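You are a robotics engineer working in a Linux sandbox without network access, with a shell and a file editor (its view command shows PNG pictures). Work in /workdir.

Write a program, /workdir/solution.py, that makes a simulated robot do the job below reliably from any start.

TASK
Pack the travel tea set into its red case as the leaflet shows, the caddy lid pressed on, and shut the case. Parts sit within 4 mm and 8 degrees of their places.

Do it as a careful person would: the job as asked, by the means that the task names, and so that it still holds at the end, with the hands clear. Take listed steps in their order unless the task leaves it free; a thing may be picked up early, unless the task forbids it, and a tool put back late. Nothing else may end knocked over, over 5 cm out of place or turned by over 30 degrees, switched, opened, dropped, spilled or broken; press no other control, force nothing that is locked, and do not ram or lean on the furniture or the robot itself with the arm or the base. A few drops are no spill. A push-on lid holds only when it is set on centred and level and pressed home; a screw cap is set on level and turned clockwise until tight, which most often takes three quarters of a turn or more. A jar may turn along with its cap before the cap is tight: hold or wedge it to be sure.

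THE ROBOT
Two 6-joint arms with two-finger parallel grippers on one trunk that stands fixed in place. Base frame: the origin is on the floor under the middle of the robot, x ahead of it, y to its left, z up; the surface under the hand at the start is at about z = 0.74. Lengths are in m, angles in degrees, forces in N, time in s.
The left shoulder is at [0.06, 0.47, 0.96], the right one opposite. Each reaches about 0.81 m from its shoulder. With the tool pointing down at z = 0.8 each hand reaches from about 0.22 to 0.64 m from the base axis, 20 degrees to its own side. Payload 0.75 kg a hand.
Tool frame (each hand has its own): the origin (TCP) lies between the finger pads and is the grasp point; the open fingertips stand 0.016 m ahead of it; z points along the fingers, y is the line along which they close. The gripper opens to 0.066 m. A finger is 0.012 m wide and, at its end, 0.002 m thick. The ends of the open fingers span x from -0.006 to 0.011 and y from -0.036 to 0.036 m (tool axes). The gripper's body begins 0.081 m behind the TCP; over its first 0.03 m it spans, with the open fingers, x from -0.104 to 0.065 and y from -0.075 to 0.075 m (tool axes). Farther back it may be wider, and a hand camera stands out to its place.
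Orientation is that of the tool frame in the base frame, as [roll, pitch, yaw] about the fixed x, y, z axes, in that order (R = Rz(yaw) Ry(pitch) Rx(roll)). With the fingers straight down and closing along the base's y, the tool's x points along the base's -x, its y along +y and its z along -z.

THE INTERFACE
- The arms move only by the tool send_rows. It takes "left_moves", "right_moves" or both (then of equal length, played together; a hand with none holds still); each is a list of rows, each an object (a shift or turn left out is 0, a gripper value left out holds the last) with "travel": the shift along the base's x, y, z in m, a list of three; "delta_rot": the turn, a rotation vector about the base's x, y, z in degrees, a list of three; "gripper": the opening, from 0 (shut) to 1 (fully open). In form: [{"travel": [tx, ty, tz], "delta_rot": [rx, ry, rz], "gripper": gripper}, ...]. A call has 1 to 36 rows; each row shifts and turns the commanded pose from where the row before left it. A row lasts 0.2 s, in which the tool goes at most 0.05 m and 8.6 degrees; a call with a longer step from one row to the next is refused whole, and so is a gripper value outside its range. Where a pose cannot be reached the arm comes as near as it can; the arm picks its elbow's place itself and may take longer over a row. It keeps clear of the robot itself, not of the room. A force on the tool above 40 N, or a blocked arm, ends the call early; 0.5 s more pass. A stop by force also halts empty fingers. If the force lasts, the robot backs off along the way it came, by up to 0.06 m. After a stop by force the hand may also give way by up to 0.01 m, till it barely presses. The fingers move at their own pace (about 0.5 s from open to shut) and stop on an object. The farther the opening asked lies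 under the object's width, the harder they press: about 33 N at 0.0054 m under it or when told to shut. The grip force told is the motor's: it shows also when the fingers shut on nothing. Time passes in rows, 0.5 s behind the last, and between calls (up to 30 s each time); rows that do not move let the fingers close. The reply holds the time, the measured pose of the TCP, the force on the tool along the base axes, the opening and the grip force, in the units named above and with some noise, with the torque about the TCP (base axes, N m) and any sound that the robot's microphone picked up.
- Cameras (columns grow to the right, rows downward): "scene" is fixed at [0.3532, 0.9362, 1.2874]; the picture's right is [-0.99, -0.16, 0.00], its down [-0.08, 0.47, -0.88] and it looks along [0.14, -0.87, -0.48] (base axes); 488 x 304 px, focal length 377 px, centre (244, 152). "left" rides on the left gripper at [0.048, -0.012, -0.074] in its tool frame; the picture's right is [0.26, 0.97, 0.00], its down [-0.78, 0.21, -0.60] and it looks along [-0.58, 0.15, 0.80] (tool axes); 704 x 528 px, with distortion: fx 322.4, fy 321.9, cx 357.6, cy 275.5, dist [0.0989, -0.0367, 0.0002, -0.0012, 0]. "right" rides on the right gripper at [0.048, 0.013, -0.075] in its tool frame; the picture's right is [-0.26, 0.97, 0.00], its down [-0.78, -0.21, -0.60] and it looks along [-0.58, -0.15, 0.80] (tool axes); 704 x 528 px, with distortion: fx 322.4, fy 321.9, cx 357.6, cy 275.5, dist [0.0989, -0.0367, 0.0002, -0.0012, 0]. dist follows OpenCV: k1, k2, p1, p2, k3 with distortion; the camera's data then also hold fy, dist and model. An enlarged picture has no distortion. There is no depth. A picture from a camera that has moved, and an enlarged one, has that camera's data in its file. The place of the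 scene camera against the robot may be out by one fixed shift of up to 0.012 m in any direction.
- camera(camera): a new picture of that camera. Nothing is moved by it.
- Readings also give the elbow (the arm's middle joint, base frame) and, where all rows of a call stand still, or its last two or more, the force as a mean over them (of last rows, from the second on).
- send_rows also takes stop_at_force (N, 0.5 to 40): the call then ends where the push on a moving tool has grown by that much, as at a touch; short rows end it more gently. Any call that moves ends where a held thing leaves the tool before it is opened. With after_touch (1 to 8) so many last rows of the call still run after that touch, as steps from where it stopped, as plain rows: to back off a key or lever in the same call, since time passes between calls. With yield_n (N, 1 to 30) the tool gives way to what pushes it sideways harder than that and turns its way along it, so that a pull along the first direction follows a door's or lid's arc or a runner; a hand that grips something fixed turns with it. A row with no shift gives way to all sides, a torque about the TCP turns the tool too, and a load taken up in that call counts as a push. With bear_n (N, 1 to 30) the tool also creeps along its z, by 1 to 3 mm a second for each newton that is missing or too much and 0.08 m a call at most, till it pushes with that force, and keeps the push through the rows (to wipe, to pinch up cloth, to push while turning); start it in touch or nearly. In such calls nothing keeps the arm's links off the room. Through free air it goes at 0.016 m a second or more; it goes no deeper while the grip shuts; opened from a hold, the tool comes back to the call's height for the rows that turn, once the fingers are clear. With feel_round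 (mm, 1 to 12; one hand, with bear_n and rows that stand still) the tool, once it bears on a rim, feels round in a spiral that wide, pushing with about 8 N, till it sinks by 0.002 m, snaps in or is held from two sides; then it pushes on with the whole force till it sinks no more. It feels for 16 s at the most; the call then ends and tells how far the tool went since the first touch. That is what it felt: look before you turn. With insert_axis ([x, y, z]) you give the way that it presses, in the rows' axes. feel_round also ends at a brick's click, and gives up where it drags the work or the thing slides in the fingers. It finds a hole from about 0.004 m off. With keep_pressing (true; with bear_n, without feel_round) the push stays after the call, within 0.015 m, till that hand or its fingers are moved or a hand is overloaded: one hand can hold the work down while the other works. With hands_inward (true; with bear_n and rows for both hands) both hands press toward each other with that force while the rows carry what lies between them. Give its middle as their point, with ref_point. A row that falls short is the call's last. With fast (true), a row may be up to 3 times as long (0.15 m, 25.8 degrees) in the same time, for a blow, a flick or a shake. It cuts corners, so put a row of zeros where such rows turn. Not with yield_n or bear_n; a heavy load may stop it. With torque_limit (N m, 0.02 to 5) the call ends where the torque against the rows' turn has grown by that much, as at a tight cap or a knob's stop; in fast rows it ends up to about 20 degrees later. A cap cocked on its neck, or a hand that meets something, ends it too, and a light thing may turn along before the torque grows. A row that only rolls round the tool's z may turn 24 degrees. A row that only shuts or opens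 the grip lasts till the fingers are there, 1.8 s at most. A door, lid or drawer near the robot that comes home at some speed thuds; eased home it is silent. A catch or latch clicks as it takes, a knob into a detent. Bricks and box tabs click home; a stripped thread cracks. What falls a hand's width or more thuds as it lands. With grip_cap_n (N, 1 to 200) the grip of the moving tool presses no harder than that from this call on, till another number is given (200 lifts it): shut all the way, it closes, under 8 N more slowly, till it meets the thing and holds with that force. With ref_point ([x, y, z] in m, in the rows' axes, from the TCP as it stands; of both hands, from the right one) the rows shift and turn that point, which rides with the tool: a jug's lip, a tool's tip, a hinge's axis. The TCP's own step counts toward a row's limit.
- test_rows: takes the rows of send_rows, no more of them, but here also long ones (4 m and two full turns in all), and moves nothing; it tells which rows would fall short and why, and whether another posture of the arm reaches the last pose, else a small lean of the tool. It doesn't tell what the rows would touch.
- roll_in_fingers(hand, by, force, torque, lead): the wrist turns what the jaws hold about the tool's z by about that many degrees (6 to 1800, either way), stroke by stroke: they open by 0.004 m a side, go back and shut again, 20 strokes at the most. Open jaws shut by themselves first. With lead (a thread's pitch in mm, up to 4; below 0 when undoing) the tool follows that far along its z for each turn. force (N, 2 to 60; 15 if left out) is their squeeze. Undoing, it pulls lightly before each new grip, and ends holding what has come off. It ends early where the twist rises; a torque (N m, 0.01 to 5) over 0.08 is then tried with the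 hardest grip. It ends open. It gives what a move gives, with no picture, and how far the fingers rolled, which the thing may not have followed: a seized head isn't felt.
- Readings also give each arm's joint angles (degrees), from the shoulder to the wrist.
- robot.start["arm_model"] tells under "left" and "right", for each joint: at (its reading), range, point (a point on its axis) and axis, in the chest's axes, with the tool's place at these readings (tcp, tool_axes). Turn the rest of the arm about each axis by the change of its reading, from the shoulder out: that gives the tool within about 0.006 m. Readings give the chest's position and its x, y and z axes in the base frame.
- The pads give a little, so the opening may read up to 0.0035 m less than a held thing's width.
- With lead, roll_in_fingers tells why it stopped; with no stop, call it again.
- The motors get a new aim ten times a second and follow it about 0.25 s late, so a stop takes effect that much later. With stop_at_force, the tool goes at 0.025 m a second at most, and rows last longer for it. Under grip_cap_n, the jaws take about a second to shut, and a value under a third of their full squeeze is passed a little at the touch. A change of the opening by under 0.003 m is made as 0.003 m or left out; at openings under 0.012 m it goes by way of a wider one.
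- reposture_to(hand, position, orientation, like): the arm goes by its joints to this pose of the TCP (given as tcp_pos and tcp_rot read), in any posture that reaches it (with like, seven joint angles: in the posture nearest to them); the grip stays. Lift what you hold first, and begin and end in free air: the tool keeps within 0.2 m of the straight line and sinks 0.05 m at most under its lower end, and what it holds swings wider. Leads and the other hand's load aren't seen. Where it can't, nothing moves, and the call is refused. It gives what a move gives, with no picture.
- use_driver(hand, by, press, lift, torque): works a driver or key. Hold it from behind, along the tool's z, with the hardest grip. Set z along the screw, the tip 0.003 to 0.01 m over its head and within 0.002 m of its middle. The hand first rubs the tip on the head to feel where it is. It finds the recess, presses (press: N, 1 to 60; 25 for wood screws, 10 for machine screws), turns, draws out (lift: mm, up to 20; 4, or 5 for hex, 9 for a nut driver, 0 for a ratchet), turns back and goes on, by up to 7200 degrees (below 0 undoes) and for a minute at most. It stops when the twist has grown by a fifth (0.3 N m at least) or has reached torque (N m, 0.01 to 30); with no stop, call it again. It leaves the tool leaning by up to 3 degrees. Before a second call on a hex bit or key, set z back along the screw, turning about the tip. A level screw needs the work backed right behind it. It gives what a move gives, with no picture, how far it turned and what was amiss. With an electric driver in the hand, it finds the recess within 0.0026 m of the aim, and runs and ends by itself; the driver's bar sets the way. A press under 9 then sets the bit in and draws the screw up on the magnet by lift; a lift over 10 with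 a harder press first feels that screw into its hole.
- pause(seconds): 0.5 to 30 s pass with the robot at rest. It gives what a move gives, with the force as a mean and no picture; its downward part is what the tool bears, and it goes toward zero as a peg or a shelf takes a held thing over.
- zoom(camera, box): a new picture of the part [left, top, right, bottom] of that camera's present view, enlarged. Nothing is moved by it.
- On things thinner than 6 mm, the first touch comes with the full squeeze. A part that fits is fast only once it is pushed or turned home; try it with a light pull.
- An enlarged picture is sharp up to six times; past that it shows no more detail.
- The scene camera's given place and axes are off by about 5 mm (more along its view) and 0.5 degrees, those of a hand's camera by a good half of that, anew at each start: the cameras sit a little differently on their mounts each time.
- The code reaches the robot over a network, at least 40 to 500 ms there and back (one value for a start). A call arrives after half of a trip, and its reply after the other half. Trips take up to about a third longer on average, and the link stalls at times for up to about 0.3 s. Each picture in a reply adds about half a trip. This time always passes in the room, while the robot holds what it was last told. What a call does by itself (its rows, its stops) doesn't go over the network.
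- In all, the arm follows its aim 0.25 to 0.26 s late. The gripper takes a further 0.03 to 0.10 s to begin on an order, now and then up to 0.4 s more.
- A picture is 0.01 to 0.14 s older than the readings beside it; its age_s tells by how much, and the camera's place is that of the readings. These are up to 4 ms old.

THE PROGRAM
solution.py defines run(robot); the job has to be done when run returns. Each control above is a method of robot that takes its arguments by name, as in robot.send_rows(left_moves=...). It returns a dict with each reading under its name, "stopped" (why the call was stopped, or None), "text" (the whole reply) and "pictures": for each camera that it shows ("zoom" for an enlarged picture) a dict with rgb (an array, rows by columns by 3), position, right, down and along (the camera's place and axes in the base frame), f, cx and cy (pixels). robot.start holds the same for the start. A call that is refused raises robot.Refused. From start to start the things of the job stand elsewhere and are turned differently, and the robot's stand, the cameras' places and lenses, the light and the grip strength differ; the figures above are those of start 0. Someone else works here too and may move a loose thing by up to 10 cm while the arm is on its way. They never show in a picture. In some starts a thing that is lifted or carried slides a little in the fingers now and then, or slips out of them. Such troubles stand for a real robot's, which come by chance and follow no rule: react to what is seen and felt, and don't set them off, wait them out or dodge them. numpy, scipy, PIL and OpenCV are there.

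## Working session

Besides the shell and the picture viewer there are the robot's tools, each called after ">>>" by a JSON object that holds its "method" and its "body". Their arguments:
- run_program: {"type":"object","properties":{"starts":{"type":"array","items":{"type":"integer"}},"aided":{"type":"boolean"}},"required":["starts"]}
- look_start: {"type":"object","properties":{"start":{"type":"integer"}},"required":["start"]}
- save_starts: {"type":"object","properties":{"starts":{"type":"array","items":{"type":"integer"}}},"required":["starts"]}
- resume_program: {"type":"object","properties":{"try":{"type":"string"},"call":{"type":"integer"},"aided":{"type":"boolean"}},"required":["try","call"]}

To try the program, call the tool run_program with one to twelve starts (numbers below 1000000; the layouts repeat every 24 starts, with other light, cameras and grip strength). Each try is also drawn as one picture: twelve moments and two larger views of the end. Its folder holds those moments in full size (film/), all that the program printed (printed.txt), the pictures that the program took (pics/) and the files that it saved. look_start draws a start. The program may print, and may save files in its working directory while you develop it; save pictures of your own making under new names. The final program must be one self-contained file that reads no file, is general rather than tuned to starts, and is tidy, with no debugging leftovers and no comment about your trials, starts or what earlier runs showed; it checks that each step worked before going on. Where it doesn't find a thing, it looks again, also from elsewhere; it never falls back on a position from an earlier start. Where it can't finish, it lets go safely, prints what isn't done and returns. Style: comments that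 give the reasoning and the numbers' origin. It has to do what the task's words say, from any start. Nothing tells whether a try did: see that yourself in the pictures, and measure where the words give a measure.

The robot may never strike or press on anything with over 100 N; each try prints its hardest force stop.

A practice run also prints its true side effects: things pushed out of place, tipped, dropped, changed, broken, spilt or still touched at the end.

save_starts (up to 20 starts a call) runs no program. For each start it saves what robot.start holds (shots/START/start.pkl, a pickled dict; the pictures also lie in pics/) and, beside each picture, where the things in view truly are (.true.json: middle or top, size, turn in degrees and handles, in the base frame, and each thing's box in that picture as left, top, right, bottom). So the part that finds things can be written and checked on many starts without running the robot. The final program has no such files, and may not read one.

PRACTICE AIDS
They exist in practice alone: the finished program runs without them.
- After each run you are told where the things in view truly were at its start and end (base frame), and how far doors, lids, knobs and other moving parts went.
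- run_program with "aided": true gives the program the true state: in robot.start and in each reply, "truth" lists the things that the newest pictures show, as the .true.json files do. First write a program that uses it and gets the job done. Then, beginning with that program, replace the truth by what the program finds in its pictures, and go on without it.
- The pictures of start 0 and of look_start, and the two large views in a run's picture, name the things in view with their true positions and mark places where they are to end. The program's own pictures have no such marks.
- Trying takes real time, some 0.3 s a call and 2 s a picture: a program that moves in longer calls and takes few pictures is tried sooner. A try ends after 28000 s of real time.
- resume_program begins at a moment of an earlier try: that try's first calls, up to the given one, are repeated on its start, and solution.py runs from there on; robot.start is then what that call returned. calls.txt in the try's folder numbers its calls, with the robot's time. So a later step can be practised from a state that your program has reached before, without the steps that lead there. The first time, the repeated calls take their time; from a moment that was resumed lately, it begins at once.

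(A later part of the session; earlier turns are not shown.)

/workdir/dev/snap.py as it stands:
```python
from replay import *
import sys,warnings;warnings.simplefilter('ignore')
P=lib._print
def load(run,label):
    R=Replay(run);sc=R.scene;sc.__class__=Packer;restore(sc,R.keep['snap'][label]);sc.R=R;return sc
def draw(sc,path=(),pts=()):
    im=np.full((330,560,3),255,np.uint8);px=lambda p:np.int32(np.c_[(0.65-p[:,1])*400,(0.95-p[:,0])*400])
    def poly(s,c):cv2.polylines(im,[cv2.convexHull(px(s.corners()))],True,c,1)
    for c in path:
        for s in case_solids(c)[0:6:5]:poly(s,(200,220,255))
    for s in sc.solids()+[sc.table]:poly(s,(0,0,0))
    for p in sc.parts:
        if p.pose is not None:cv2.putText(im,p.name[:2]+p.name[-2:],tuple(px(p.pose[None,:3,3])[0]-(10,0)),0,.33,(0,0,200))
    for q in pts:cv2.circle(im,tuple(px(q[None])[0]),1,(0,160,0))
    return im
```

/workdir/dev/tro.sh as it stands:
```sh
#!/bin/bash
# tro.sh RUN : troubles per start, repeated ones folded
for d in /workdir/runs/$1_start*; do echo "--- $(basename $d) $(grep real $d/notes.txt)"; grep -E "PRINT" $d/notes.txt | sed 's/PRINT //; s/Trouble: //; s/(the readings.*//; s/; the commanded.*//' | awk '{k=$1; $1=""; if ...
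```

```bash
cd /workdir && cat src/60_scene.py
```

```text
# ---------------------------------------------------------------- the scene and moving in it

SKY = TABLE + 0.30                          # the open lid and the leaflet stay below this
LOW_THINGS = Solid.between(np.eye(4), (0.15, -0.9, TABLE), (1.1, 0.9, TABLE + 0.07))    # wherever the parts stand
POLAR_STEP = np.array([2.4 * DEG, 0.02, 0.02, 4 * DEG, 4 * DEG, 4 * DEG])     # each moves the hand by about 2 cm
SIGHTING_NOISE = np.array([0.25 * MM] * 3 + [0.07 * DEG] * 3)   # mostly the readings' rounding


class Scene:
    """What is known of the things on the table, and how the arms get about among them."""

    def __init__(self, robot):
        self.robot = robot
        self.arms = [Arm(robot, 'right'), Arm(robot, 'left')]
        # The robot's own deck, and each arm's foot and waist on it.
        self.body = [Solid.between(np.eye(4), (-0.3, -0.6, TABLE), (0.176, 0.6, 0.838))] + [
            Solid.between(frame(arm.shoulder), (-radius, -radius, -0.13), (radius, radius, top), True)
            for arm in self.arms for radius, top in ((0.11, -0.1), (0.065, 0.05))]
        self.case = None
        self.lid_angle = LID_OPEN
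        self.parts = tea_set()
        # Until the table has been surveyed, all that might stand on it counts as being there,
        # and the hands keep within the width of the robot's own stand.
        self.fixtures = [Solid.between(np.eye(4), (0.15, -0.9, TABLE), (1.1, 0.9, SKY - 0.02))]
        self.table = Solid.between(np.eye(4), (0.2, -0.6, 0), (0.85, 0.6, 2))
        self.busy = self.arms[0]            # the arm that was last sent somewhere
        self.random = np.random.default_rng(0)

    def solids(self, without=()):
        solids = self.body + self.fixtures + walls_round(self.table)
        if self.case is not None:
            tray, *lid, handle = case_solids(self.case, self.lid_angle)
            for name, pieces in (('tray', [tray]), ('lid', lid), ('handle', [handle])):
                solids += pieces * (name not in without)
        for part in self.parts:
            if part.pose is not None and part not in without:
                solids += part.solids()
            elif part.pose is None and part.lost_at is not None and 'lost' not in without:
                size = 0.1 + part.radius
                solids.append(Solid.between(frame(part.lost_at), (-size, -size, 0), (size, size, part.height), True))
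        return solids

    def put_case(self, pose):
        """Notes a new pose of the case; what is packed goes along with it."""
        pose = upright(pose[:3, 3], yaw_of(pose))
        for part in self.parts:
            if part.packed:
                part.pose = pose @ inverse(self.case) @ part.pose
        self.case = pose

    @contextlib.contextmanager
    def supposing(self, case=None, lid_angle=None, gone=(), more=()):
        """For planning: the scene with the case or its lid elsewhere, some parts gone or more solids."""
        before = self.case, self.lid_angle, self.fixtures, [part.pose for part in self.parts]
        if case is not None:
            self.put_case(case)
        if lid_angle is not None:
            self.lid_angle = lid_angle
        self.fixtures = self.fixtures + list(more)
        for part in gone:
            part.pose = None
        try:
            yield
        finally:
            self.case, self.lid_angle, self.fixtures, poses = before
            for part, pose in zip(self.parts, poses):
                part.pose = pose

    def loose_parts(self):
        return [part for part in self.parts if part.pose is not None and not part.packed
                and all(part is not arm.held for arm in self.arms)]

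    # -- paths

    @staticmethod
    def polar(arm, tool):
        """A tool pose as heading, range and height from the shoulder, swing off plumb, and roll."""
        x, y, _ = tool[:3, 3] - arm.shoulder
        heading = np.arctan2(y, x)
        rotation = turn('z', -heading) @ tool[:3, :3] @ DOWN
        return np.r_[heading, np.hypot(x, y), tool[2, 3], Rotation.from_matrix(rotation).as_euler('YXZ')]

    @staticmethod
    def sweep(arm, stations):
        """Tool poses through polar stations. Such a way stays in reach and never overwinds the wrist."""
        polars = np.concatenate([np.linspace(a, b, 2 * int(norm((b - a) / POLAR_STEP) / 2) + 3)[1:]
                                 for a, b in zip(stations, stations[1:]) if np.any(a != b)])
        heading, reach, z, pitch, lean, roll = polars.T
        place = np.c_[arm.shoulder[0] + reach * np.cos(heading), arm.shoulder[1] + reach * np.sin(heading), z]
        return frame(place, turn('z', heading) @ turn('y', pitch) @ turn('x', lean) @ turn('z', roll) @ DOWN)

    @staticmethod
    def detours(start, goal):
        """Lists of stations from start to goal, the low and short ones first."""
        yield [start, goal]
        for z in np.arange(max(start[2], goal[2]), SKY + 0.12, 0.02):
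            above = [np.r_[end[:2], z, end[3:]] for end in (start, goal)]
            yield [start, *above, goal]
            for reach in (0.5, 0.42, 0.34):
                if reach < max(start[1], goal[1]):
                    drawn_in = [np.r_[end[0], min(reach, end[1]), end[2:]] for end in above]
                    lifted = [np.r_[end[:2], min(z, end[2] + 0.08), end[3:]] for end in (start, goal)]
                    yield [start, lifted[0], *drawn_in, lifted[1], goal]

    def explore(self, start, goal, is_clear):
        """Stations from start to goal, or None: clear ways branch out at random from both, till two can be joined."""
        def nearest(ways, station):
            return ways[np.argmin(norm(([way[-1] for way in ways] - station) / POLAR_STEP))]

        trees = [[start]], [[goal]]
        low = np.minimum(start, goal) - POLAR_STEP * (10, 10, 0, 8, 4, 12)
        high = np.maximum(start, goal) + POLAR_STEP * (10, 3, 15, 8, 4, 12)
        for k in range(3000):
            target = self.random.uniform(low, high)
            way = nearest(trees[k % 2], target)
            way = way + [way[-1] + (target - way[-1]) * 3 / norm((target - way[-1]) / POLAR_STEP)]
            if is_clear(way[-2:]):
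                trees[k % 2].append(way)
                rest = nearest(trees[1 - k % 2], way[-1])
                if is_clear([way[-1], rest[-1]]):
                    stations = rest + way[::-1] if k % 2 else way + rest[::-1]
                    for i in range(len(stations) - 2, 0, -1):       # needless corners are cut
                        if is_clear(stations[i - 1:i + 2:2]):
                            del stations[i]
                    note('explored', k, len(stations))  #DEV
                    return stations
        return None

    def route(self, arm, tool, opening):
        """The lowest way to a tool pose that keeps clear of everything."""
        solids = self.solids(without=[arm.held])
        load = arm.held.corners(arm.hold) if arm.held else None
        ends = np.array([arm.tool, tool])
        at_ends = arm.clearance(ends, solids, opening, load)
        least_leeway = min(0.0, *arm.leeway(ends)) - 0.3 * DEG

        def lack(stations):
            """The moving arm strays by about 1 cm; less room than 18 mm will do only where an end has less."""
            tools = self.sweep(arm, stations)
            if arm.leeway(tools).min() < least_leeway or np.abs(np.diff(arm.joints_for(tools), axis=0)).max() > 1:
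                return np.inf
            from_ends = norm(tools[:, None, :3, 3] - ends[:, :3, 3])
            wanted = np.minimum(18 * MM, (at_ends - MM + 0.1 * from_ends).min(1))
            return np.max(wanted - arm.clearance(tools, solids, opening, load))

        start, goal = (self.polar(arm, end) for end in ends)
        best = (8 * MM, None)
        for stations in self.detours(start, goal):
            best = min(best, (lack(stations), stations), key=lambda way: way[0])
            if best[0] <= 0:
                break
        else:
            stations = self.explore(start, goal, lambda way: lack(way) < best[0] / 2) or best[1]
        if stations is None:
            raise Trouble(f'the {arm.side} arm has no clear way')
        return self.sweep(arm, stations)[1::2]

    def travel(self, arm, tool, opening=None):
        """Moves a hand through free air, the other arm first out of its way."""
        for other in self.arms:
            if other is not arm and self.in_the_way(other, arm, tool):
                self.park(other)
        self.busy = arm
        arm.follow(self.route(arm, tool, max(arm.opening, opening or 0)), opening, 0.6 if arm.held else 1.0)
        arm.reckon()

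    @staticmethod
    def in_the_way(other, arm, tool):
        """Hands are 0.12 m in radius; the idle one keeps twice that and more to its own side."""
        furthest = max(other.outward * tool[1, 3], other.outward * arm.tool[1, 3])
        return other.outward * other.tool[1, 3] < min(furthest + 0.32, 0.45)

    def park(self, arm):
        """Draws the hand back to before its own shoulder."""
        tools = frame(grid((arm.shoulder[0] + 0.24,), (arm.shoulder[1],), (TABLE + 0.18, SKY + 0.04)), DOWN)
        low_is_free = arm.clearance(tools, self.solids(), arm.opening)[0] > 0.03
        self.busy = arm
        arm.follow(self.route(arm, tools[0 if low_is_free else 1], arm.opening))

    # -- choosing where to look from

    def viewpoints(self, arm, targets, distances, count=500):
        """Random reachable and free tool poses from which the camera points at one of the targets."""
        uniform = self.random.uniform
        targets = targets[self.random.integers(len(targets), size=count)]
        heading = np.arctan2(*(targets - arm.shoulder).T[1::-1]) + uniform(-110, 110, count) * DEG
        rotations = tool_rotation(heading, uniform(-30, 35, count) * DEG, uniform(-30, 30, count) * DEG)
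        # The picture is free of the fingers above its middle.
        sight = carry(inverse(arm.tool) @ arm.eye, uniform(*distances, (count, 1)) * [0, -0.28, 0.96])
        tools = frame(targets - (rotations @ sight[..., None])[..., 0], rotations)
        tools = tools[(arm.leeway(tools) > 4 * DEG) & (tools[:, 2, 3] > TABLE + 0.06) & (tools[:, 0, 3] > 0.2)]
        load = arm.held.corners(arm.hold) if arm.held else None
        return tools[arm.clearance(tools, self.solids(without=[arm.held]), FULL_OPEN, load) > 30 * MM]

    def sight_of(self, arm, tools, points):
        """For each tool pose and point, 0 if it is hidden, else the sine of the view's steepness."""
        eyes = tools @ inverse(arm.tool) @ arm.eye
        free = arm.lens.free_of(finger_bodies(arm))
        free = cv2.erode(free, np.ones((25, 25), np.uint8), borderValue=0)
        seen = sample(free, arm.lens.pixels(carry(inverse(eyes), points))) > 0
        if self.case is not None:
            lid = Solid.between(lid_pose(self.case, self.lid_angle), (-CASE_HALF[0], -2 * CASE_HALF[1], 0),
                                (CASE_HALF[0], 0, LID_DEPTH))
            seen &= ~lid.hides(eyes[:, None, :3, 3], points)
        rays = eyes[:, None, :3, 3] - points
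        return seen * rays[..., 2] / norm(rays)

    def tour(self, arm, tools):
        """Visits the tool poses, always the nearest next, and yields a view from each."""
        tools = list(tools)
        while tools:
            ways = [np.abs(arm.joints_for(tool) - arm.joints).max() for tool in tools]
            try:
                self.travel(arm, tools.pop(int(np.argmin(ways))), None if arm.held else FULL_OPEN)
            except Trouble as trouble:
                print('A view is left out:', trouble)
                continue
            view = View(arm)
            yield view.mask(case_solids(self.case, self.lid_angle)[1:] + (arm.held.solids() if arm.held else []))

    def scan(self, arm, points, count, distances, earlier=()):
        """Up to count views that, with the earlier ones, show each point twice or more, steeply."""
        def worth_of(who, poses):
            ranges = norm((poses @ inverse(who.tool) @ who.eye)[:, None, :3, 3] - points)
            return self.sight_of(who, poses, points) ** 2 * np.minimum(1, 0.35 / ranges)

        tools = self.viewpoints(arm, points, distances, 2500) if len(points) else []
        if len(tools) == 0:
            return []
        eyes, worth = (tools @ inverse(arm.tool) @ arm.eye)[:, :3, 3], worth_of(arm, tools)
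        # Views that need little twist of the wrist are quicker to reach.
        ease = 1 - 0.12 * np.abs(arm.joints_for(tools)[:, 5] - arm.joints[5])
        covered, chosen = sum((worth_of(view.arm, view.tool[None])[0] for view in earlier), np.zeros(len(points))), []
        for _ in range(count):
            chosen.append(int(np.argmax(ease * (worth @ np.exp(-2 * covered)))))
            covered += worth[chosen[-1]]
            ease = ease * np.minimum(1, norm(eyes - eyes[chosen[-1]]) / 0.07)   # apart, they give depth
        return list(self.tour(arm, tools[sorted(set(chosen))]))

    # -- finding things

    def look_round(self, earlier):
        """Views of the whole table from both hands, most of all of what the earlier ones missed."""
        points = grid(np.arange(0.22, 0.82, 0.035), span(0.65, 0.035), (TABLE + 0.02,))
        points = points[case_solids(self.case)[0].distance(points) > 0.01]
        return [view for arm in self.arms[::-1]
                for view in self.scan(arm, points[arm.outward * (points[:, 1] - self.case[1, 3]) > -0.03],
                                      7, (0.25, 0.5), earlier)]

    def survey(self):
        """Finds the table's edges, the leaflet and all parts."""
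        views = []
        for _ in range(4):
            views += self.look_round(views)
            self.table, leaflet = search_table(views), search_leaflet(views)
            self.identify(views, Chart((0.18, -0.75), (0.9, 0.7), 1.5 * MM))
            missing = [part.name for part in self.parts if part.pose is None]
            if leaflet is not None:
                self.fixtures = [leaflet_solid(leaflet)] + [LOW_THINGS] * bool(missing)
                if not missing:
                    return
        raise Trouble('not found: ' + ', '.join(missing or ['leaflet']))

    def identify(self, views, chart, floors=(TABLE,)):
        """Gives each part whose place isn't known the likeliest find that nothing else takes up."""
        def is_free(pose):
            taken = case_solids(self.case)[:int(pose[2, 3] < TABLE + 9 * MM)] + [
                solid for part in self.parts if part.pose is not None for solid in part.solids()]
            return all(solid.distance(pose[:3, 3] + 0.01 * UP) > 7 * MM for solid in taken)

        kinds = {part.kind: part for part in self.parts if part.pose is None}
        guesses = [guess for floor in floors for guess in search_parts(views, kinds.values(), chart, floor)
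                   if is_free(guess[2])]
        finds = []
        for score, part, pose in sorted(guesses, key=lambda guess: -guess[0]):
            fit = fit_standing(views, part, pose)
            if len(floors) > 1 and len(finds) < 5 and fit.share < 0.6:
                askew = fit_askew(views[:3], part, part.edges(), fit.pose)
                fit = askew if askew.share > max(1.3 * fit.share, 0.5) else fit
            finds.append((score * fit.share, part.kind, fit.pose))
            note('find', part.kind, score, fit.share, fit.pose[:3, 3] / MM, tilt_of(fit.pose) / DEG)  #DEV
        for score, kind, pose in sorted(finds, key=lambda find: -find[0]):
            wanted = [part for part in self.parts if part.kind == kind and part.pose is None]
            if wanted and score > 0.1 and is_free(pose):
                wanted[0].seen_at(pose)
                note('taken', kind, score)  #DEV

    # -- calibration

    def calibrate(self):
        """Finds the case, and from views of it each arm's errors."""
        sightings = []
        for arm in self.arms:
            if arm.tool[2, 3] < SKY + 0.04:
                arm.follow(frame((*arm.tool[:2, 3], SKY + 0.05), DOWN))
        for arm in self.arms:
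            view, fit = self.find_case(arm)
            self.case = upright((*fit.pose[:2, 3], FOAM_TOP), yaw_of(fit.pose))
            sightings.append((arm, view.joints, inverse(view.eye) @ fit.pose))
            self.adjust(sightings)
            whites = [foam_colour(view, fit.pose)]
            # Of tall things only the leaflet is left, which stands behind the parts.
            self.fixtures = [LOW_THINGS, Solid.between(np.eye(4), (0.62, -0.9, TABLE), (1.1, 0.9, SKY - 0.03))]
            for _ in range(4):
                missing = 11 - sum(sighting[0] is arm for sighting in sightings)
                for view in self.tour(arm, self.telling_views(arm, sightings, min(missing, 7))):
                    fit = Fit([view], FOAM_OUTLINE, self.case, ANY_POSE, (10, 8, 5, 3, 3), signed=True)
                    if fit.share < 0.8:
                        fit = search_case(view)[0]
                    if fit.hits > 150 and fit.share > 0.7:
                        sightings.append((arm, view.joints, inverse(view.eye) @ fit.pose))
                        self.adjust(sightings)
                        whites.append(foam_colour(view, fit.pose))
            arm.white = np.median(whites, 0)
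            if len(whites) < 6:
                raise Trouble(f'the {arm.side} hand cannot see the case well enough')

    def find_case(self, arm):
        """Looks from one place after another until the foam shows. Returns the view and the fit."""
        targets = grid(np.arange(0.35, 0.7, 0.05), span(0.25, 0.05), (FOAM_TOP,))
        for attempt in range(12):
            view = View(arm)
            fit = search_case(view)[0]
            # Turned end for end, the outline still finds the border, but no more than a third of its edges.
            if fit.hits > 170 and fit.share > 0.5:
                return view, fit
            if self.case is not None and attempt < 4:
                wanted = carry(self.case, FOAM_OUTLINE[::4, 0])
            else:
                wanted = targets[norm(targets - targets[self.random.integers(len(targets))]) < 0.25]
            tools = self.viewpoints(arm, wanted, (0.3, 0.55), 1500)
            if len(tools):
                self.travel(arm, tools[np.argmax(self.sight_of(arm, tools, wanted).sum(1))])
        raise Trouble('the case is nowhere to be seen')

    def telling_views(self, arm, sightings, count):
        """Tool poses with a good view of the foam, picked to tell the most about the arm's errors."""
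        if count <= 0:
            return []
        edges = carry(self.case, FOAM_OUTLINE[::4, 0])
        tools = self.viewpoints(arm, (edges + 2 * self.case[:3, 3]) / 3, (0.17, 0.48), 4000)
        sight = self.sight_of(arm, tools, edges)
        tools = tools[np.argsort(-np.minimum(sight, 0.7).mean(1))[:max(len(tools) // 3, 20)]]
        known = [joints for who, joints, _ in sightings if who is arm]
        joints = np.r_[known, arm.joints_for(tools)]
        seen_as = inverse(arm.eye_at(joints, arm.errors)) @ self.case
        slopes = np.stack([as_six(inverse(self.case) @ arm.eye_at(joints, arm.errors + 0.01 * change) @ seen_as)
                           for change in np.diag(ERROR_SPREAD)], 1) / (0.01 * SIGHTING_NOISE)
        gains = slopes @ np.swapaxes(slopes, 1, 2)
        information = np.eye(len(ERROR_SPREAD)) + gains[:len(known)].sum(0)
        chosen = []
        for _ in range(min(count, len(tools))):
            chosen.append(int(np.argmax(np.linalg.slogdet(information + gains[len(known):])[1])))
            information = information + gains[len(known) + chosen[-1]]
        return tools[sorted(set(chosen))]

    def adjust(self, sightings):
        """Finds the arms' errors and the case's pose that best explain all sightings of the foam."""
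        size = len(ERROR_SPREAD)

        def misfit(values):
            case = upright((*values[-3:-1], FOAM_TOP), values[-1])
            gaps = []
            for arm, errors in zip(self.arms, values[:-3].reshape(2, size)):
                gaps.append(errors / ERROR_SPREAD)
                own = [sighting[1:] for sighting in sightings if sighting[0] is arm]
                if own:
                    joints, seen_as = map(np.array, zip(*own))
                    gaps.append(np.ravel(as_six(inverse(case) @ arm.eye_at(joints, errors) @ seen_as)
                                         / SIGHTING_NOISE))
                    # The fingertips are known to lie within some millimetres of their reading.
                    true, read = (arm.links(joints[0], share * errors)[1][:3, 3] for share in (1, 0))
                    gaps.append((true - read) / (7 * MM))
            return np.concatenate(gaps)

        start = np.r_[self.arms[0].errors, self.arms[1].errors, self.case[:2, 3], yaw_of(self.case)]
        result = least_squares(misfit, start, x_scale=np.r_[ERROR_SPREAD, ERROR_SPREAD, 0.01, 0.01, 0.05],
                               loss='soft_l1', f_scale=3, max_nfev=25)
        self.arms[0].errors, self.arms[1].errors = result.x[:-3].reshape(2, size)
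        self.case = upright((*result.x[-3:-1], FOAM_TOP), result.x[-1])
        if len(sightings) % 11 == 0: note('adjust', len(sightings), rms=np.sqrt(np.mean(result.fun ** 2)), case=result.x[-3:] / [MM, MM, DEG])  #DEV
```

```bash
cd /workdir && cat src/50_finding.py src/20_things.py
```

```text
def foam_colour(view, case):
    """The logarithms of the foam's colour in a view that shows it."""
    places = grid(span(FOAM_HALF[0], 0.01), span(FOAM_HALF[1], 0.01), (0,))
    return np.median(view.colours(carry(case, places[foam_pattern(places[:, :2]) > 0])), 0)


# ---------------------------------------------------------------- finding the other things

STANDING = [0.01, 0.01, 1 * MM, 0.1 * DEG, 0.1 * DEG, 5 * DEG]     # the spread of a thing on a known level


def search_leaflet(views):
    """The pose in which the leaflet covers the most paper in all views, or None."""
    chart = Chart((0.4, -1.0), (1.25, 1.0), 6 * MM)
    rows = []
    for share in np.linspace(0.02, 0.98, 5):
        row = line(LEAFLET * (-1, share, share), LEAFLET * (1, share, share), chart.cell)
        paper = 0
        for view in views:
            colours, seen = chart.draw(view, TABLE + row[0, 0, 2])
            colours -= view.arm.white
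            # Paper is bluer than foam and wood by 0.15 or more, and twice as bright as the walls.
            white = np.minimum((colours[..., 2] - colours[..., 0] - 0.06) / 0.04, (colours[..., 2] + 0.35) / 0.1)
            paper += seen * np.tanh(cv2.morphologyEx(white, cv2.MORPH_CLOSE, np.ones((9, 9))))     # over the print
        rows.append((row, paper))
    yaws = np.arange(-180, 0, 2) * DEG
    scores = np.array([sum(correlate(paper, chart.kernel(moved(row, upright((0, 0, 0), yaw)))) for row, paper in rows)
                       for yaw in yaws])
    corners = LEAFLET * [(-1, 0, 0), (1, 0, 0), (1, 1, 1), (-1, 1, 1)]
    outline = np.concatenate([line(corners[k], corners[k - 1], 0.01) for k in range(4)])
    fit = max((Fit(views, outline, upright((*chart.places[i, j], TABLE), yaws[scores[:, i, j].argmax()]),
                   STANDING, (20, 20, 14, 8, 5), signed=True) for i, j in chart.peaks(scores.max(0), 4)),
              key=lambda fit: fit.hits)
    note('leaflet', scores.max() / 5, fit.hits, fit.share, fit.pose[:3, 3] / MM, yaw_of(fit.pose) / DEG)  #DEV
    return fit.pose if fit.hits > 60 and fit.share > 0.35 else None


def search_table(views):
    """The table's top as a solid: the rectangle that takes in the most wood and the least else."""
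    chart = Chart((0.05, -0.9), (1.2, 0.72), 4 * MM)
    wood = np.zeros(chart.places.shape[:2], np.float32)
    for view in views:
        colours, seen = chart.draw(view, TABLE)
        warmth = colours[..., 0] - colours[..., 2]
        central = (seen > 0) & np.all(np.abs(chart.places - (0.55, 0)) < (0.2, 0.55), -1)
        if central.sum() > 1000:            # red over blue is 0.25 lower on walls and floor
            wood += seen * np.tanh((warmth - np.median(warmth[central]) + 0.125) / 0.04)

    def best_run(values):
        sums = np.r_[0, np.cumsum(values - 1e-3)]
        end = np.argmax(sums - np.minimum.accumulate(sums))
        return slice(np.argmin(sums[:end + 1]), end)

    tops = []
    for yaw in span(10, 0.5) * DEG:
        turned = sample(wood, ((chart.places @ turn('z', -yaw)[:2, :2] - chart.places[0, 0]) / chart.cell)[..., ::-1])
        xs = slice(len(wood) // 3, len(wood) * 2 // 3)
        for _ in range(2):
            ys = best_run(turned[xs].sum(0))
            xs = best_run(turned[:, ys].sum(1))
        low, high = chart.places[xs.start, ys.start], chart.places[xs.stop - 1, ys.stop - 1]
        tops.append((turned[xs, ys].sum(), Solid.between(upright((0, 0, TABLE), yaw), (*low, -1), (*high, 1))))
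    return max(tops, key=lambda top: top[0])[1]


def walls_round(table):
    """Walls stand 2 cm off the table's edges; all but the robot's side are taken to have one."""
    x, y = table.half[:2] + 15 * MM
    return [Solid.between(table.pose, (*low, -1), (*high, 1))
            for low, high in (((x, -2), (2, 2)), ((-2, y), (2, 2)), ((-2, -2), (2, -y)))]


def off_colour(views, part, pose, points=None):
    """How far the hue seen at that pose is from the part's: all over it, or at some of its points."""
    if points is None:
        widest = part.shape[part.shape[:, 0].argmax()]
        points = grid(span(0.7, 0.14), span(0.7, 0.14), (0.5, 0.7, 0.9)) * widest[[0, -2, -1]]
    colours = np.concatenate([view.colours(carry(pose, points)) - view.arm.white for view in views])
    if len(colours) == 0:
        return 1.0
    return norm(np.median(colours[:, ::2] - colours[:, 1:2], 0) - HUES[part.kind])


def search_parts(views, parts, chart, floor):
    """Poses in which such parts may stand on that floor, as (score, part, pose)."""
    edges_at = functools.cache(lambda z: chart.edges(views, floor + z))
    finds = []
    for part in parts:
        if part.is_bar:
            top, yaws = part.outline[part.outline[:, 0, 2] > part.height - MM], np.arange(0, 180, 3) * DEG
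            scores = np.array([chart.match(edges_at(part.height), moved(top, upright((0, 0, 0), yaw))) for yaw in yaws])
        else:
            yaws = [0.0]
            scores = np.average([[chart.match(edges_at(z), circle(radius, 0, count=128))] for radius, z in part.rims],
                                0, [radius for radius, _ in part.rims])
        for i, j in chart.peaks(scores.max(0), 14):
            pose = upright((*chart.places[i, j], floor), yaws[scores[:, i, j].argmax()])
            # Gloss shifts a hue by up to 0.1; those of different stuffs lie 0.2 or more apart.
            finds.append((scores[:, i, j].max() - 2 * max(off_colour(views, part, pose) - 0.08, 0), part, pose))
    return [find for find in finds if find[0] > 0.2]


def search_toppled(views, part, chart, floor, taken):
    """Fits of a toppled part on that floor, wherever most views show its hue and none of the solids is."""
    votes, count = 0, 0.5
    for view in views:
        colours, seen = chart.draw(view, floor + part.grip_z)
        colours -= view.arm.white
        votes += seen * np.exp(-(norm(colours[..., ::2] - colours[..., 1:2] - HUES[part.kind]) / 0.12) ** 2)
        count += seen
    places = np.dstack([chart.places, np.full(votes.shape, floor + 0.01)])
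    free = np.all([solid.distance(places) > 0 for solid in taken], 0)
    scores = cv2.GaussianBlur(free * votes / count, (0, 0), 0.015 / chart.cell)
    moves = small_move(grid(*[span(24, 3) * MM] * 2, (0,), (0,), (0,), np.arange(0, 60, 7.5) * DEG))
    return [locate(views, part.outline, upright((*chart.places[i, j], floor), yaw) @ moves, 3, STANDING)
            for i, j in chart.peaks(scores, 2) if scores[i, j] > 0.2 for yaw in np.arange(0, 360, 60) * DEG]


def turned_to_spout(views, part, pose):
    """The pose, turned so that the spout's outline lies on edges and has the part's own colour within it."""
    poses = pose @ upright((0, 0, 0), np.arange(360) * DEG)
    within = (part.spout[:, 0] + part.spout[:, 0].mean(0)) / 2
    off = np.array([off_colour(views, part, pose, within) for pose in poses])
    return ranked(views, part.spout, poses[off < off.min() + 0.2], 1.5)[0]


def fit_standing(views, part, guess, afresh=True):
    """Fits a part that stands upright near the guess; afresh, it may be any way round."""
    outline = part.outline
    nearest = min(norm(view.eye[:3, 3] - guess[:3, 3]) for view in views)
    width = np.clip(1.5 * MM * views[0].lens.focal[0] / nearest, 1, 4)
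    shifts = span(6 * MM, 1.5 * MM)
    if part.is_bar:
        across = small_move(grid((0,), shifts, (0,), (0,), (0,), span(6, 1.5) * DEG))
        guess = locate(views, outline, guess @ across, width, STANDING).pose
        # Only the ends tell how far along the bar lies, and which way round.
        along = small_move(grid(span(28 if afresh else 8, 1) * MM, (0,), (0,), (0,), (0,), (0, afresh * np.pi)))
        guess = ranked(views, outline[np.abs(outline[:, 1, 0]) < 0.5], guess @ along, 1.5)[0]
    else:
        guess = locate(views, outline, guess @ frame(grid(shifts, shifts, (0,))), width, STANDING).pose
    if afresh and part.spout is not None:
        guess = turned_to_spout(views, part, guess)
    return Fit(views, part.edges(), guess, STANDING, (3, 2))


def fit_askew(views, part, outline, guess):
    """Fits a part near the guess that may stand proud, slant or, if it is a bar, have rolled."""
    if part.is_bar:
        pivot, slants = frame(part.height / 2 * UP), (span(40, 10), span(4, 2), span(5, 2.5))
    else:
        pivot, slants = frame(part.rims[0][1] * UP), (span(30, 5), span(30, 5), np.zeros(1))
    moves = small_move(grid(*[span(4, 2) * MM] * 3, *[slant * DEG for slant in slants]))
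    return locate(views, outline, guess @ pivot @ moves @ inverse(pivot), 2, [2 * MM] * 3 + [3 * DEG] * 3)

# ---------------------------------------------------------------- the tea set
# All sizes were measured in enlarged pictures. The case's frame lies in the middle of the
# foam's top, x to the right as the leaflet draws it and y toward the hinge.

FOAM_TOP = TABLE + 30 * MM
FOAM_HALF = np.array([150, 105]) * MM
CASE_HALF = np.array([158, 113]) * MM
HINGE = np.array([0, 114, 2]) * MM
LID_DEPTH = 82 * MM
LID_OPEN = 102 * DEG
HANDLE = np.array([0, -253, 27]) * MM       # the middle of its bar, from the hinge, lid shut

# Round holes as x, y, radius; slots as x, y, half length, half width.
HOLES = {name: np.array(size) * MM for name, size in {
    'teapot': (-98, 57.7, 28.25), 'jug': (-6, 57.7, 27.5), 'caddy': (84, 57.7, 25.7),
    'cup 1': (-108, -64.5, 24), 'cup 2': (-36, -64.5, 24),
    'cup 3': (36, -64.5, 24), 'cup 4': (108, -64.5, 24)}.items()}
SLOTS = {name: np.array(size) * MM for name, size in {
    'tongs': (-58, -4.4, 71.1, 9.05), 'scoop': (90, -4.4, 43.6, 15.05)}.items()}


def foam_outline():
    """The foam's edges, each run so that the bright foam lies to its right."""
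    border = rectangle((0, 0), FOAM_HALF, 0, 12 * MM, 12 * MM)
    border[:, 1] *= -1
    return np.concatenate([circle(hole[2], 0, hole[:2], count=32) for hole in HOLES.values()]
                          + [rectangle(slot[:2], slot[2:4], 0, 6 * MM, 2 * MM) for slot in SLOTS.values()]
                          + [border])


FOAM_OUTLINE = foam_outline()


def lid_pose(case, angle):
    return case @ frame(HINGE, turn('x', -angle))


def lid_outline():
    """The twelve edges of the lid, each facing the way of either side that it bounds."""
    half = np.r_[CASE_HALF, LID_DEPTH / 2]
    middle, axes = np.array([0, -HINGE[1], half[2]]), np.diag(half)
    return np.concatenate([line(middle + one * axes[i] + other * axes[j] - axes[3 - i - j],
                                middle + one * axes[i] + other * axes[j] + axes[3 - i - j], 12 * MM, one * axes[i])
                           for i in range(3) for j in range(3) if i != j for one in (-1, 1) for other in (-1, 1)])


def case_solids(case, angle=LID_OPEN):
    """The tray, then the hollow lid: four walls, its padded top and the handle."""
    x, y, wall, pad = CASE_HALF[0], -2 * CASE_HALF[1] - MM, 8 * MM, 58 * MM
    pieces = [((-x, y, 0), (wall - x, 0, LID_DEPTH)), ((x - wall, y, 0), (x, 0, LID_DEPTH)),
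              ((-x, y, 0), (x, y + wall, LID_DEPTH)), ((-x, -wall, 0), (x, 0, LID_DEPTH)),
              ((-x, y, pad), (x, 0, LID_DEPTH)),
              (HANDLE - np.array([46, 5, 5]) * MM, HANDLE + np.array([46, 27, 5]) * MM)]
    tray = Solid.between(case, (*-CASE_HALF, TABLE - FOAM_TOP), (*CASE_HALF, HINGE[2]))
    return [tray] + [Solid.between(lid_pose(case, angle), *piece) for piece in pieces]


# Each part's hue: the logarithms of red and of blue over green, with the foam taken as white.
HUES = {'tongs': (0.13, -0.2), 'scoop': (0.15, -0.3), 'teapot': (0.34, 0), 'basket': (-0.04, 0.16),
        'teapot lid': (0.27, 0.05), 'jug': (-0.02, 0.1), 'strainer': (0.18, -0.39), 'caddy': (-0.24, 0.02),
        'stopper': (-0.03, 0.17), 'caddy lid': (-0.19, -0.01), 'cup': (-0.23, 0.02)}

# The leaflet, an A3 sheet, leans back from its frame's x axis: half its width, its upper edge's y and z.
LEAFLET = np.array([210, 139, 263]) * MM


def leaflet_solid(pose):
    """The sheet with 1 cm to spare, and the room behind it."""
    sheet = pose @ frame((0, 0, 0), turn('x', np.arctan2(LEAFLET[2], LEAFLET[1])))
    return Solid.between(sheet, (-LEAFLET[0] - 0.01, -0.01, -0.15), (LEAFLET[0] + 0.01, norm(LEAFLET[1:]) + 0.01, 0.005))


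class Part:
    """A part of the set. Its frame lies in the middle of its foot, turned like the case's once packed.

    Sizes are given in mm. shape lists stacked cylinders as (radius, top), or one bar as (half
    length, half width, top). rings lists circles as (radius, z) or (radius, z, overhang). grip
    is the fingertips' height and the width there. The part goes on the one below, or in the foam,
    with its foot at the height rise; it is then sunk into that by depth, with that much play.
    """

    def __init__(self, name, shape, rings, grip, depth, play, below=None, rise=None, extra=()):
        self.name, self.kind, self.below = name, name.rstrip(' 1234'), below
        self.stack = below.stack if below else name
        self.shape = np.array(shape) * MM
        self.is_bar = self.shape.shape[1] == 3
        self.radius, self.half_width, self.height = self.shape[:, [0, -2, -1]].max(0)
        self.grip_z, self.width = np.array(grip) * MM
        self.depth, self.play = depth * MM, play * MM
        self.rims = [np.array(ring) * MM for ring in rings if len(ring) == 2]
        self.outline = np.concatenate([circle(ring[0] * MM, ring[1] * MM, (0, 0), *ring[2:]) for ring in rings]
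                                      + list(extra))
        self.spout = None                   # its outline, if there is one
        self.period = 0.0                   # the least turn that leaves it looking the same
        self.offset = frame((0, 0, rise * MM) if below else (*{**HOLES, **SLOTS}[name][:2], -self.depth))
        self.is_tight = False               # whether it has to be pressed home
        self.snaps = False                  # whether that can be heard
        self.pose = None                    # None while it isn't known
        self.roll = 0.0                     # how far a bar has rolled from that pose
        self.lost_at = None                 # where it was last, if it has gone from there
        self.packed = self.snapped = False
        self.standing, self.toppled = self, None        # the same part upright, and on its side if it can lie so

    def seen_at(self, pose):
        """Notes a pose. Fingers that shut on a rolled bar set it straight, so its roll is kept apart."""
        self.roll = self.is_bar * np.arctan2(pose[2, 1], pose[2, 2])
        middle = self.height / 2 * UP
        self.pose, self.lost_at = pose @ frame(middle, turn('x', -self.roll)) @ frame(-middle), None

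    def solids(self, pose=None):
        pose = self.pose if pose is None else pose
        feet = np.r_[0, self.shape[:-1, -1]]
        solids = [Solid.between(pose, (-size[0], -size[-2], foot), (size[0], size[-2], size[-1]), not self.is_bar)
                  for size, foot in zip(self.shape, feet)]
        if self.spout is not None:
            solids.append(Solid.between(pose, self.spout[:, 0].min(0), self.spout[:, 0].max(0)))
        return solids

    def edges(self, sunk=False):
        """Its outline with the spout; sunk leaves out what its seat covers."""
        outline = self.outline if self.spout is None else np.r_[self.outline, self.spout]
        return outline[outline[:, 0, 2] >= sunk * self.depth]

    def corners(self, pose):
        return np.concatenate([solid.corners() for solid in self.solids(pose)])

    def seat(self, case):
        """Where it belongs: on the part below as that was last seen, else as the leaflet has it."""
        if self.below is None:
            return case @ self.offset
        return (self.below.pose if self.below.packed else self.below.seat(case)) @ self.offset


class Toppled(Part):
    """A round part on its side, its top toward +x. It rests on the edge of its foot, and its axis slopes up."""

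    def __init__(self, part, foot_radius, slope):
        vars(self).update(vars(part))
        # The standing part's frame in this one. A spout rolls to the underside.
        self.rest = (frame((-part.height / 2, 0, 0), turn('y', np.pi / 2 - slope))
                     @ upright((-foot_radius, 0, 0), np.pi / 2))
        ends = [circle(*part.rims[0], overhang=0), circle(foot_radius, 0) * [[1], [1], [-1]]]
        ends += [circle(foot_radius, 0, overhang=slope)] * int(part.outline[:, 0, 2].min() > 2 * MM)
        self.outline = moved(np.concatenate([part.outline] + ends), self.rest)
        self.radius = self.half_width = np.hypot(part.radius, part.height / 2)
        self.height = self.outline[:, 0, 2].max()
        self.shape = np.array([(self.radius, self.height)])
        self.grip_x, _, self.grip_z = carry(self.rest, part.grip_z * UP[None])[0] - MM * UP
        self.spout, self.period, self.is_tight = None, 2 * np.pi, False


def spout_outline(reach, z, slope, length, end_radius, root_radius):
    """A spout toward -y: its end face, and both sides, which only stand out from the pot if seen from above or behind."""
    end = frame((0, -reach * MM, z * MM), turn('x', (90 - slope) * DEG))
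    sides = [line(*carry(end, np.array([(side * end_radius, 0, 0), (side * root_radius, 0, -length)]) * MM),
                  1.5 * MM, end[:3, 1]) for side in (-1, 1)]
    return np.concatenate([moved(circle(end_radius * MM, 0, count=24), end)] + sides)


def edge(start, end, facing=UP, step=4):
    return line(np.array(start) * MM, np.array(end) * MM, step * MM, facing)


def tongs_outline():
    """Two arms, 3 mm thick and 16 mm tall, joined by a block at the -x end. Its edges are rounded off."""
    end, outer, inner, top, foot = 69.8, 7.85, 5.15, 15.4, 0.6
    edges = [edge((x, -inner, top), (x, inner, top), step=1) for x in (-end, -50)]
    edges.append(edge((-end, -inner, foot), (-end, inner, foot), (-1, 0, -0.05), 1))
    for side in (-1, 1):
        outward = (0, side, -0.1)
        edges += [edge((-end, side * outer, top), (end, side * outer, top)),
                  edge((-50, side * inner, top), (end, side * inner, top)),
                  edge((-end, side * outer, foot), (end, side * outer, foot), outward),
                  edge((end, side * 6, top), (end, side * 7, top), step=0.2)]
        edges += [edge((x, side * outer, 2), (x, side * outer, 14), outward, 2) for x in (-end, end)]
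    return edges


def scoop_outline():
    """Half a pipe with a 3 mm wall, open upward."""
    edges = [edge((-42.5, y, 16), (42.5, y, 16)) for y in (-14, -11, 11, 14)]
    for end in (-1, 1):
        face = frame(np.array([end * 42.5, 0, 14]) * MM, turn('y', end * np.pi / 2))
        inner, outer = (moved(circle(radius * MM, 0, count=28), face) for radius in (11, 14))
        inner[:, 2] = UP
        edges += [ring[ring[:, 0, 2] < 15 * MM] for ring in (inner, outer)]
    return edges


def tea_set():
    """The parts, in the leaflet's order."""
    tongs = Part('tongs', [(70, 8, 16)], [], (8, 16), 7, 1.0, extra=tongs_outline())
    scoop = Part('scoop', [(42.5, 14, 16)], [], (8, 28), 7, 1.0, extra=scoop_outline())
    teapot = Part('teapot', [(27, 16), (30, 57)], [(27.2, 57.2), (23.6, 57.2), (25.3, 0, 0.25)], (35, 60), 16, 3)
    basket = Part('basket', [(22, 35), (27, 45)], [(27, 45), (20.5, 45), (27, 35.7, 0), (19.8, 1.3, 0.25)],
                  (38, 54), 35, 3, teapot, 22)
    pot_lid = Part('teapot lid', [(26, 10), (8.5, 23.5)], [(26, 9), (8.5, 22.5), (25.8, 7.5, 0)],
                   (14, 16), 7, 1.4, basket, 38)
    jug = Part('jug', [(28, 66)], [(28, 66), (25, 66), (28.1, 46, 0), (28.1, 40, 0), (25, 0, 0.1)], (50, 56), 16, 2)
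    strainer = Part('strainer', [(22, 14), (29, 24)], [(29, 24), (26, 24), (29, 14, 0)], (16, 58), 14, 5, jug, 52)
    caddy = Part('caddy', [(25, 48), (21.5, 60)],
                 [(21.5, 60), (19.4, 60), (25, 48, 0), (25.1, 43, 0), (25.1, 39.7, 0), (25, 0, 0)], (35, 50), 16, 0.7)
    stopper = Part('stopper', [(21.5, 9), (7, 21)], [(21.5, 9), (6, 21), (7, 9, 0)],
                   (13, 14), 7, 0.6, caddy, 53)
    caddy_lid = Part('caddy lid', [(25, 32)], [(25.2, 30.7), (16, 32), (13, 32), (25.2, 0, 0)], (20, 50), 12, 0.4, caddy, 48)
    cups = [Part(f'cup {k}', [(22, 14), (25, 36)], [(25, 36), (22.5, 36)], (24, 48), 16, 5)
            for k in (1, 2, 3, 4)]
    teapot.spout = spout_outline(39.3, 56.3, 66, 12, 3.9, 5)
    jug.spout = spout_outline(34.1, 63.9, 55, 7, 4.4, 5.6)
    tongs.period = teapot.period = jug.period = 2 * np.pi
    scoop.period = np.pi
    stopper.is_tight = caddy_lid.is_tight = caddy_lid.snaps = True
    for part, foot_radius, slope in [(teapot, 25.3, 10), (basket, 19.8, 12), (jug, 25, 5), (caddy, 25, 0),
                                     (caddy_lid, 25.2, 0)] + [(cup, 19, 12) for cup in cups]:
        part.toppled = Toppled(part, foot_radius * MM, slope * DEG)
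    return [tongs, scoop, teapot, basket, pot_lid, jug, strainer, caddy, stopper, caddy_lid, *cups]
```

>>> {"method": "run_program", "body": {"starts": [36,35], "aided": true}}

```text
start 36: the program ran to its end; ended at 1246 s after 832 calls; force stops 0; side effects: none; picture: runs/032_start36/film.png
truly, at the start (base frame, m): tea case middle [0.383, -0.067, 0.756], turned -90.0 degrees; clay teapot middle [0.318, -0.365, 0.769], turned 175.0 degrees; infuser basket middle [0.522, 0.446, 0.762], turned 148.0 degrees; teapot lid middle [0.305, -0.275, 0.752], turned -19.0 degrees; porcelain jug middle [0.298, 0.368, 0.774], turned 131.0 degrees; brass strainer middle [0.534, -0.373, 0.752], turned 35.0 degrees; small tea caddy middle [0.479, 0.173, 0.77], turned 114.0 degrees; caddy stopper middle [0.443, 0.327, 0.75], turned -149.0 degrees; small tea cup middle [0.296, 0.161, 0.758], turned 17.0 degrees; small tea cup middle [0.334, 0.241, 0.758], turned -112.0 degrees; small tea cup middle [0.646, -0.239, 0.758], turned -39.0 degrees; small tea cup middle [0.5, -0.505, 0.758], turned -28.0 degrees; bamboo tongs middle [0.6, 0.211, 0.748], turned 93.0 degrees; bamboo scoop middle [0.362, -0.48, 0.748], turned 54.0 degrees; caddy lid middle [0.326, -0.575, 0.756], turned 35.0 degrees; tea case lid middle [0.576, -0.068, 0.874], turned to 102.0 degrees (shut 0.0, open 102.0)
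truly, at the end (base frame, m): tea case middle [0.376, -0.065, 0.756], turned -91.0 degrees; clay teapot middle [0.43, 0.032, 0.783], turned -92.0 degrees; infuser basket middle [0.437, 0.032, 0.798], turned 100.0 degrees; teapot lid middle [0.438, 0.032, 0.826], turned 56.0 degrees; porcelain jug middle [0.429, -0.059, 0.787], turned -94.0 degrees; brass strainer middle [0.434, -0.059, 0.818], turned 68.0 degrees; small tea caddy middle [0.433, -0.15, 0.784], turned 49.0 degrees; small tea cup middle [0.313, -0.028, 0.772], turned -3.0 degrees; small tea cup middle [0.314, 0.044, 0.772], turned -131.0 degrees; small tea cup middle [0.309, -0.173, 0.772], turned 31.0 degrees; bamboo tongs middle [0.374, -0.007, 0.771], turned -91.0 degrees; bamboo scoop middle [0.37, -0.156, 0.771], turned 89.0 degrees; caddy lid middle [0.433, -0.15, 0.818], turned 159.0 degrees; tea case lid middle [0.374, -0.065, 0.829], turned to -0.0 degrees (shut 0.0, open 102.0)
truly, parts that move: tea case lid turns from 0 (shut) to 102 (open) degrees: 102 at the start, -0 to 102 on the way, -0 at the end
The tea set is packed and the case is shut.

start 35: the program ran to its end; ended at 1365 s after 817 calls; force stops 0; side effects: none; picture: runs/032_start35/film.png
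truly, at the start (base frame, m): tea case middle [0.388, -0.052, 0.756], turned -89.0 degrees; clay teapot middle [0.376, -0.281, 0.769], turned -57.0 degrees; infuser basket middle [0.435, 0.394, 0.762], turned -95.0 degrees; teapot lid middle [0.673, -0.367, 0.752], turned -179.0 degrees; porcelain jug middle [0.32, 0.269, 0.774], turned -89.0 degrees; brass strainer middle [0.391, -0.445, 0.752], turned 7.0 degrees; small tea caddy middle [0.543, 0.313, 0.77], turned -87.0 degrees; caddy stopper middle [0.425, 0.269, 0.75], turned -141.0 degrees; small tea cup middle [0.469, 0.169, 0.758], turned 78.0 degrees; small tea cup middle [0.336, 0.166, 0.758], turned -37.0 degrees; small tea cup middle [0.281, -0.413, 0.758], turned 62.0 degrees; small tea cup middle [0.469, -0.259, 0.758], turned 4.0 degrees; bamboo tongs middle [0.587, 0.14, 0.748], turned 153.0 degrees; bamboo scoop middle [0.546, -0.35, 0.748], turned 34.0 degrees; caddy lid middle [0.337, -0.53, 0.756], turned 90.0 degrees; tea case lid middle [0.581, -0.049, 0.874], turned to 102.0 degrees (shut 0.0, open 102.0)
truly, at the end (base frame, m): tea case middle [0.382, -0.052, 0.756], turned -90.0 degrees; clay teapot middle [0.433, 0.046, 0.783], turned -90.0 degrees; infuser basket middle [0.441, 0.047, 0.798], turned -135.0 degrees; teapot lid middle [0.441, 0.048, 0.826], turned -130.0 degrees; porcelain jug middle [0.435, -0.046, 0.787], turned -91.0 degrees; brass strainer middle [0.439, -0.047, 0.818], turned 39.0 degrees; small tea caddy middle [0.44, -0.137, 0.784], turned -133.0 degrees; small tea cup middle [0.318, 0.057, 0.772], turned 28.0 degrees; small tea cup middle [0.317, -0.015, 0.772], turned -48.0 degrees; small tea cup middle [0.317, -0.16, 0.772], turned 92.0 degrees; small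 tea cup middle [0.317, -0.088, 0.772], turned 63.0 degrees; bamboo tongs middle [0.379, 0.006, 0.771], turned -90.0 degrees; bamboo scoop middle [0.38, -0.142, 0.771], turned 90.0 degrees; caddy lid middle [0.44, -0.137, 0.818], turned 150.0 degrees; tea case lid middle [0.379, -0.052, 0.829], turned to -0.0 degrees (shut 0.0, open 102.0)
truly, parts that move: tea case lid turns from 0 (shut) to 102 (open) degrees: 102 at the start, 0 to 102 on the way, -0 at the end
The tea set is packed and the case is shut.
```

```bash
cd /workdir && python3 dev/fin.py 032; bash dev/tro.sh 032; cat dev/fin.py; cat dev/devhead.py
```

```text
032_35 14 parts; worst scoop 2.4 mm, jug 1 deg calls 817 snap click takes 16 troubles 0
032_36 14 parts; worst teapot lid 2.6 mm, jug 3 deg calls 832 snap click takes 17 troubles 1
--- 032_start35 [817] real 1708.31 cpu 110.46 
[815]  The tea set is packed and the case is shut. x1
--- 032_start36 [832] real 1623.97 cpu 125.98 
[91]  the tongs is not where it was x1
[830]  The tea set is packed and the case is shut. x1
# fin.py RUN... : the last true pose of each part against its place (aided runs)
from snap import *
for f in [f for r in sys.argv[1:] for f in sorted(glob.glob(f'/workdir/runs/{r}_start*'))]:
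    st,L,K=pickle.load(open(f+'/log.pkl','rb'));parts=tea_set();res={};case=None;lid=None
    for n,k,o in L:
        T=o.get('truth',[]);tc=[t for t in T if t['name']=='tea case']
        if tc:case=upright((*tc[0]['centre'][:2],.77),tc[0]['yaw']*DEG)
        if case is None:continue
        for t in T:
            if t['name'] not in KIND:continue
            c=upright(t['centre'],t['yaw']*DEG)@frame((0,{'clay teapot':.007,'porcelain jug':.005}.get(t['name'],0),0))
            p=min((p for p in parts if p.kind==KIND[t['name']]),key=lambda p:norm((p.seat(case)-c)[:2,3]))
            off=inverse(p.seat(case))@c;d=norm(off[:3,3]-p.height/2*UP)/MM
            if d<25 or p.kind!='cup':res[p.name]=(d,np.hypot(t.get('tilt',0),wrap(yaw_of(off),p.period)/DEG if p.period else 0))
    a=max(res,key=lambda n:res[n][0]);b=max(res,key=lambda n:res[n][1]);N=open(f+'/notes.txt').read()
    P(f[14:17]+'_'+f[23:],len(res),'parts; worst %s %.1f mm, %s %.0f deg'%(a,res[a][0],b,res[b][1]),'calls',len(L),*re.findall(r'SOUND.*?(snap|click|thud|crack)',N),'takes',N.count('] plan '),'troubles',N.count('Trouble'))

# ---- DEV ----
import pickle, time
LOG=[];NOTES=[]
def fmt(v):
    if isinstance(v,(np.ndarray,list,tuple)) and len(v) and not isinstance(v[0],str): return np.array2string(np.asarray(v,float),precision=2,suppress_small=True,separator=',',max_line_width=300).replace(' ','')
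    return f'{v:.2f}' if isinstance(v,(float,np.floating)) else str(v)
def note(*a,**k):
    s=f'[{len(LOG)}] '+' '.join(map(fmt,a))+' '+' '.join(f'{n}={fmt(v)}' for n,v in k.items());NOTES.append(s)
    if globals().get('ECHO'):_print(s)
_print=print
def print(*a,**k):
    note("PRINT",*a)
    if not str(a[0]).startswith(('Trouble','A view')):_print(str(a[0])[:60])
class Recorder:
    def __init__(s,r): s._r=r;s.start=r.start;s.Refused=r.Refused
    def __getattr__(s,n):
        def call(**k):
            o=getattr(s._r,n)(**k);e=dict(o);e['pictures']={c:{a:b for a,b in p.items() if a!='rgb'} for c,p in o['pictures'].items()}
            LOG.append((n,k,e))
            if o['stopped']:note('STOPPED',o['stopped'])
            for line in o['text'].split('\n'):
                if 'sound' in line or 'heard' in line:note('SOUND',line)
            return o
        return call
def truth_of(name):
    for n,k,o in LOG[::-1]:
        if o['pictures']: return [t for t in o.get('truth',[]) if t['name'].endswith(name)]
    return []
def dev_run(f,robot):
    t0=time.time();c0=time.process_time()
    try: f(Recorder(robot))
    finally:
        note('real',time.time()-t0,'cpu',time.process_time()-c0)
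        st=dict(robot.start);st['pictures']={c:{a:b for a,b in p.items() if a!='rgb'} for c,p in st['pictures'].items()}
        pickle.dump((st,LOG,globals().get('KEEP')),open('log.pkl','wb'));open('notes.txt','w').write('\n'.join(NOTES)+'\n')
KEEP={'snap':{},'fits':[]};SC=[]
def state_of(sc):
    ix=lambda p:None if p is None else sc.parts.index(p)
    return pickle.loads(pickle.dumps(dict(case=sc.case,lid=sc.lid_angle,table=vars(sc.table),fixtures=[vars(f) for f in sc.fixtures],
      parts=[{k:v for k,v in vars(p).items() if k in('pose','packed','offset','name')} for p in sc.parts],
      arms=[{**{k:v for k,v in vars(a).items() if k not in('robot','lens')},'held':ix(a.held)} for a in sc.arms])))
def restore(sc,st):
    sc.case,sc.lid_angle=st['case'],st['lid'];sc.table=Solid(**st['table']);sc.fixtures=[Solid(**f) for f in st['fixtures']]
    for p,d in zip(sc.parts,st['parts']):p.pose,p.packed=d['pose'],d['packed']
    for a,d in zip(sc.arms,st['arms']):vars(a).update(d);a.held=None if d['held'] is None else sc.parts[d['held']]
_si=Scene.__init__
def _sinit(s,robot): _si(s,robot);SC[:]=[s]
Scene.__init__=_sinit
_vi=View.__init__
def _vinit(s,arm):
    _vi(s,arm);s.call=len(LOG)-1
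    if LOG:KEEP['snap'][s.call]=state_of(SC[0])
View.__init__=_vinit
def mark(label): KEEP['snap'][label]=state_of(SC[0]);KEEP.setdefault('marks',{})[label]=len(LOG);note('=====',label,'t',next((o['clock'] for n,k,o in LOG[::-1] if 'clock' in o),0))
def shown(label,view,outline,fit,six):
    KEEP['fits'].append((view.call,label,outline[:,0].astype('f4')[view.trace(outline,fit.pose)[2]],fit.pose,fit.hits,fit.share))
    note('  see',label,f'{fit.hits}/{fit.seen}',np.round(six/([MM]*3+[DEG]*3),1))
def resumed(cls,robot,folder,label):
    st,_,keep=pickle.load(open(f'/workdir/runs/{folder}/log.pkl','rb'))
    for p in st['pictures'].values():p['rgb']=np.zeros((528,704,3))
    now=robot.start;robot.start=robot._r.start=st;sc=cls(robot);restore(sc,keep['snap'][label])
    return sc
TRACE=[]
def trace():
    note('    low',len(TRACE),' '.join('%.1f,%.1f,%.1f'%tuple(-o/MM) for o in TRACE[-7:]));KEEP.setdefault('low',[]).append((len(LOG),np.array(TRACE)));TRACE.clear()
```

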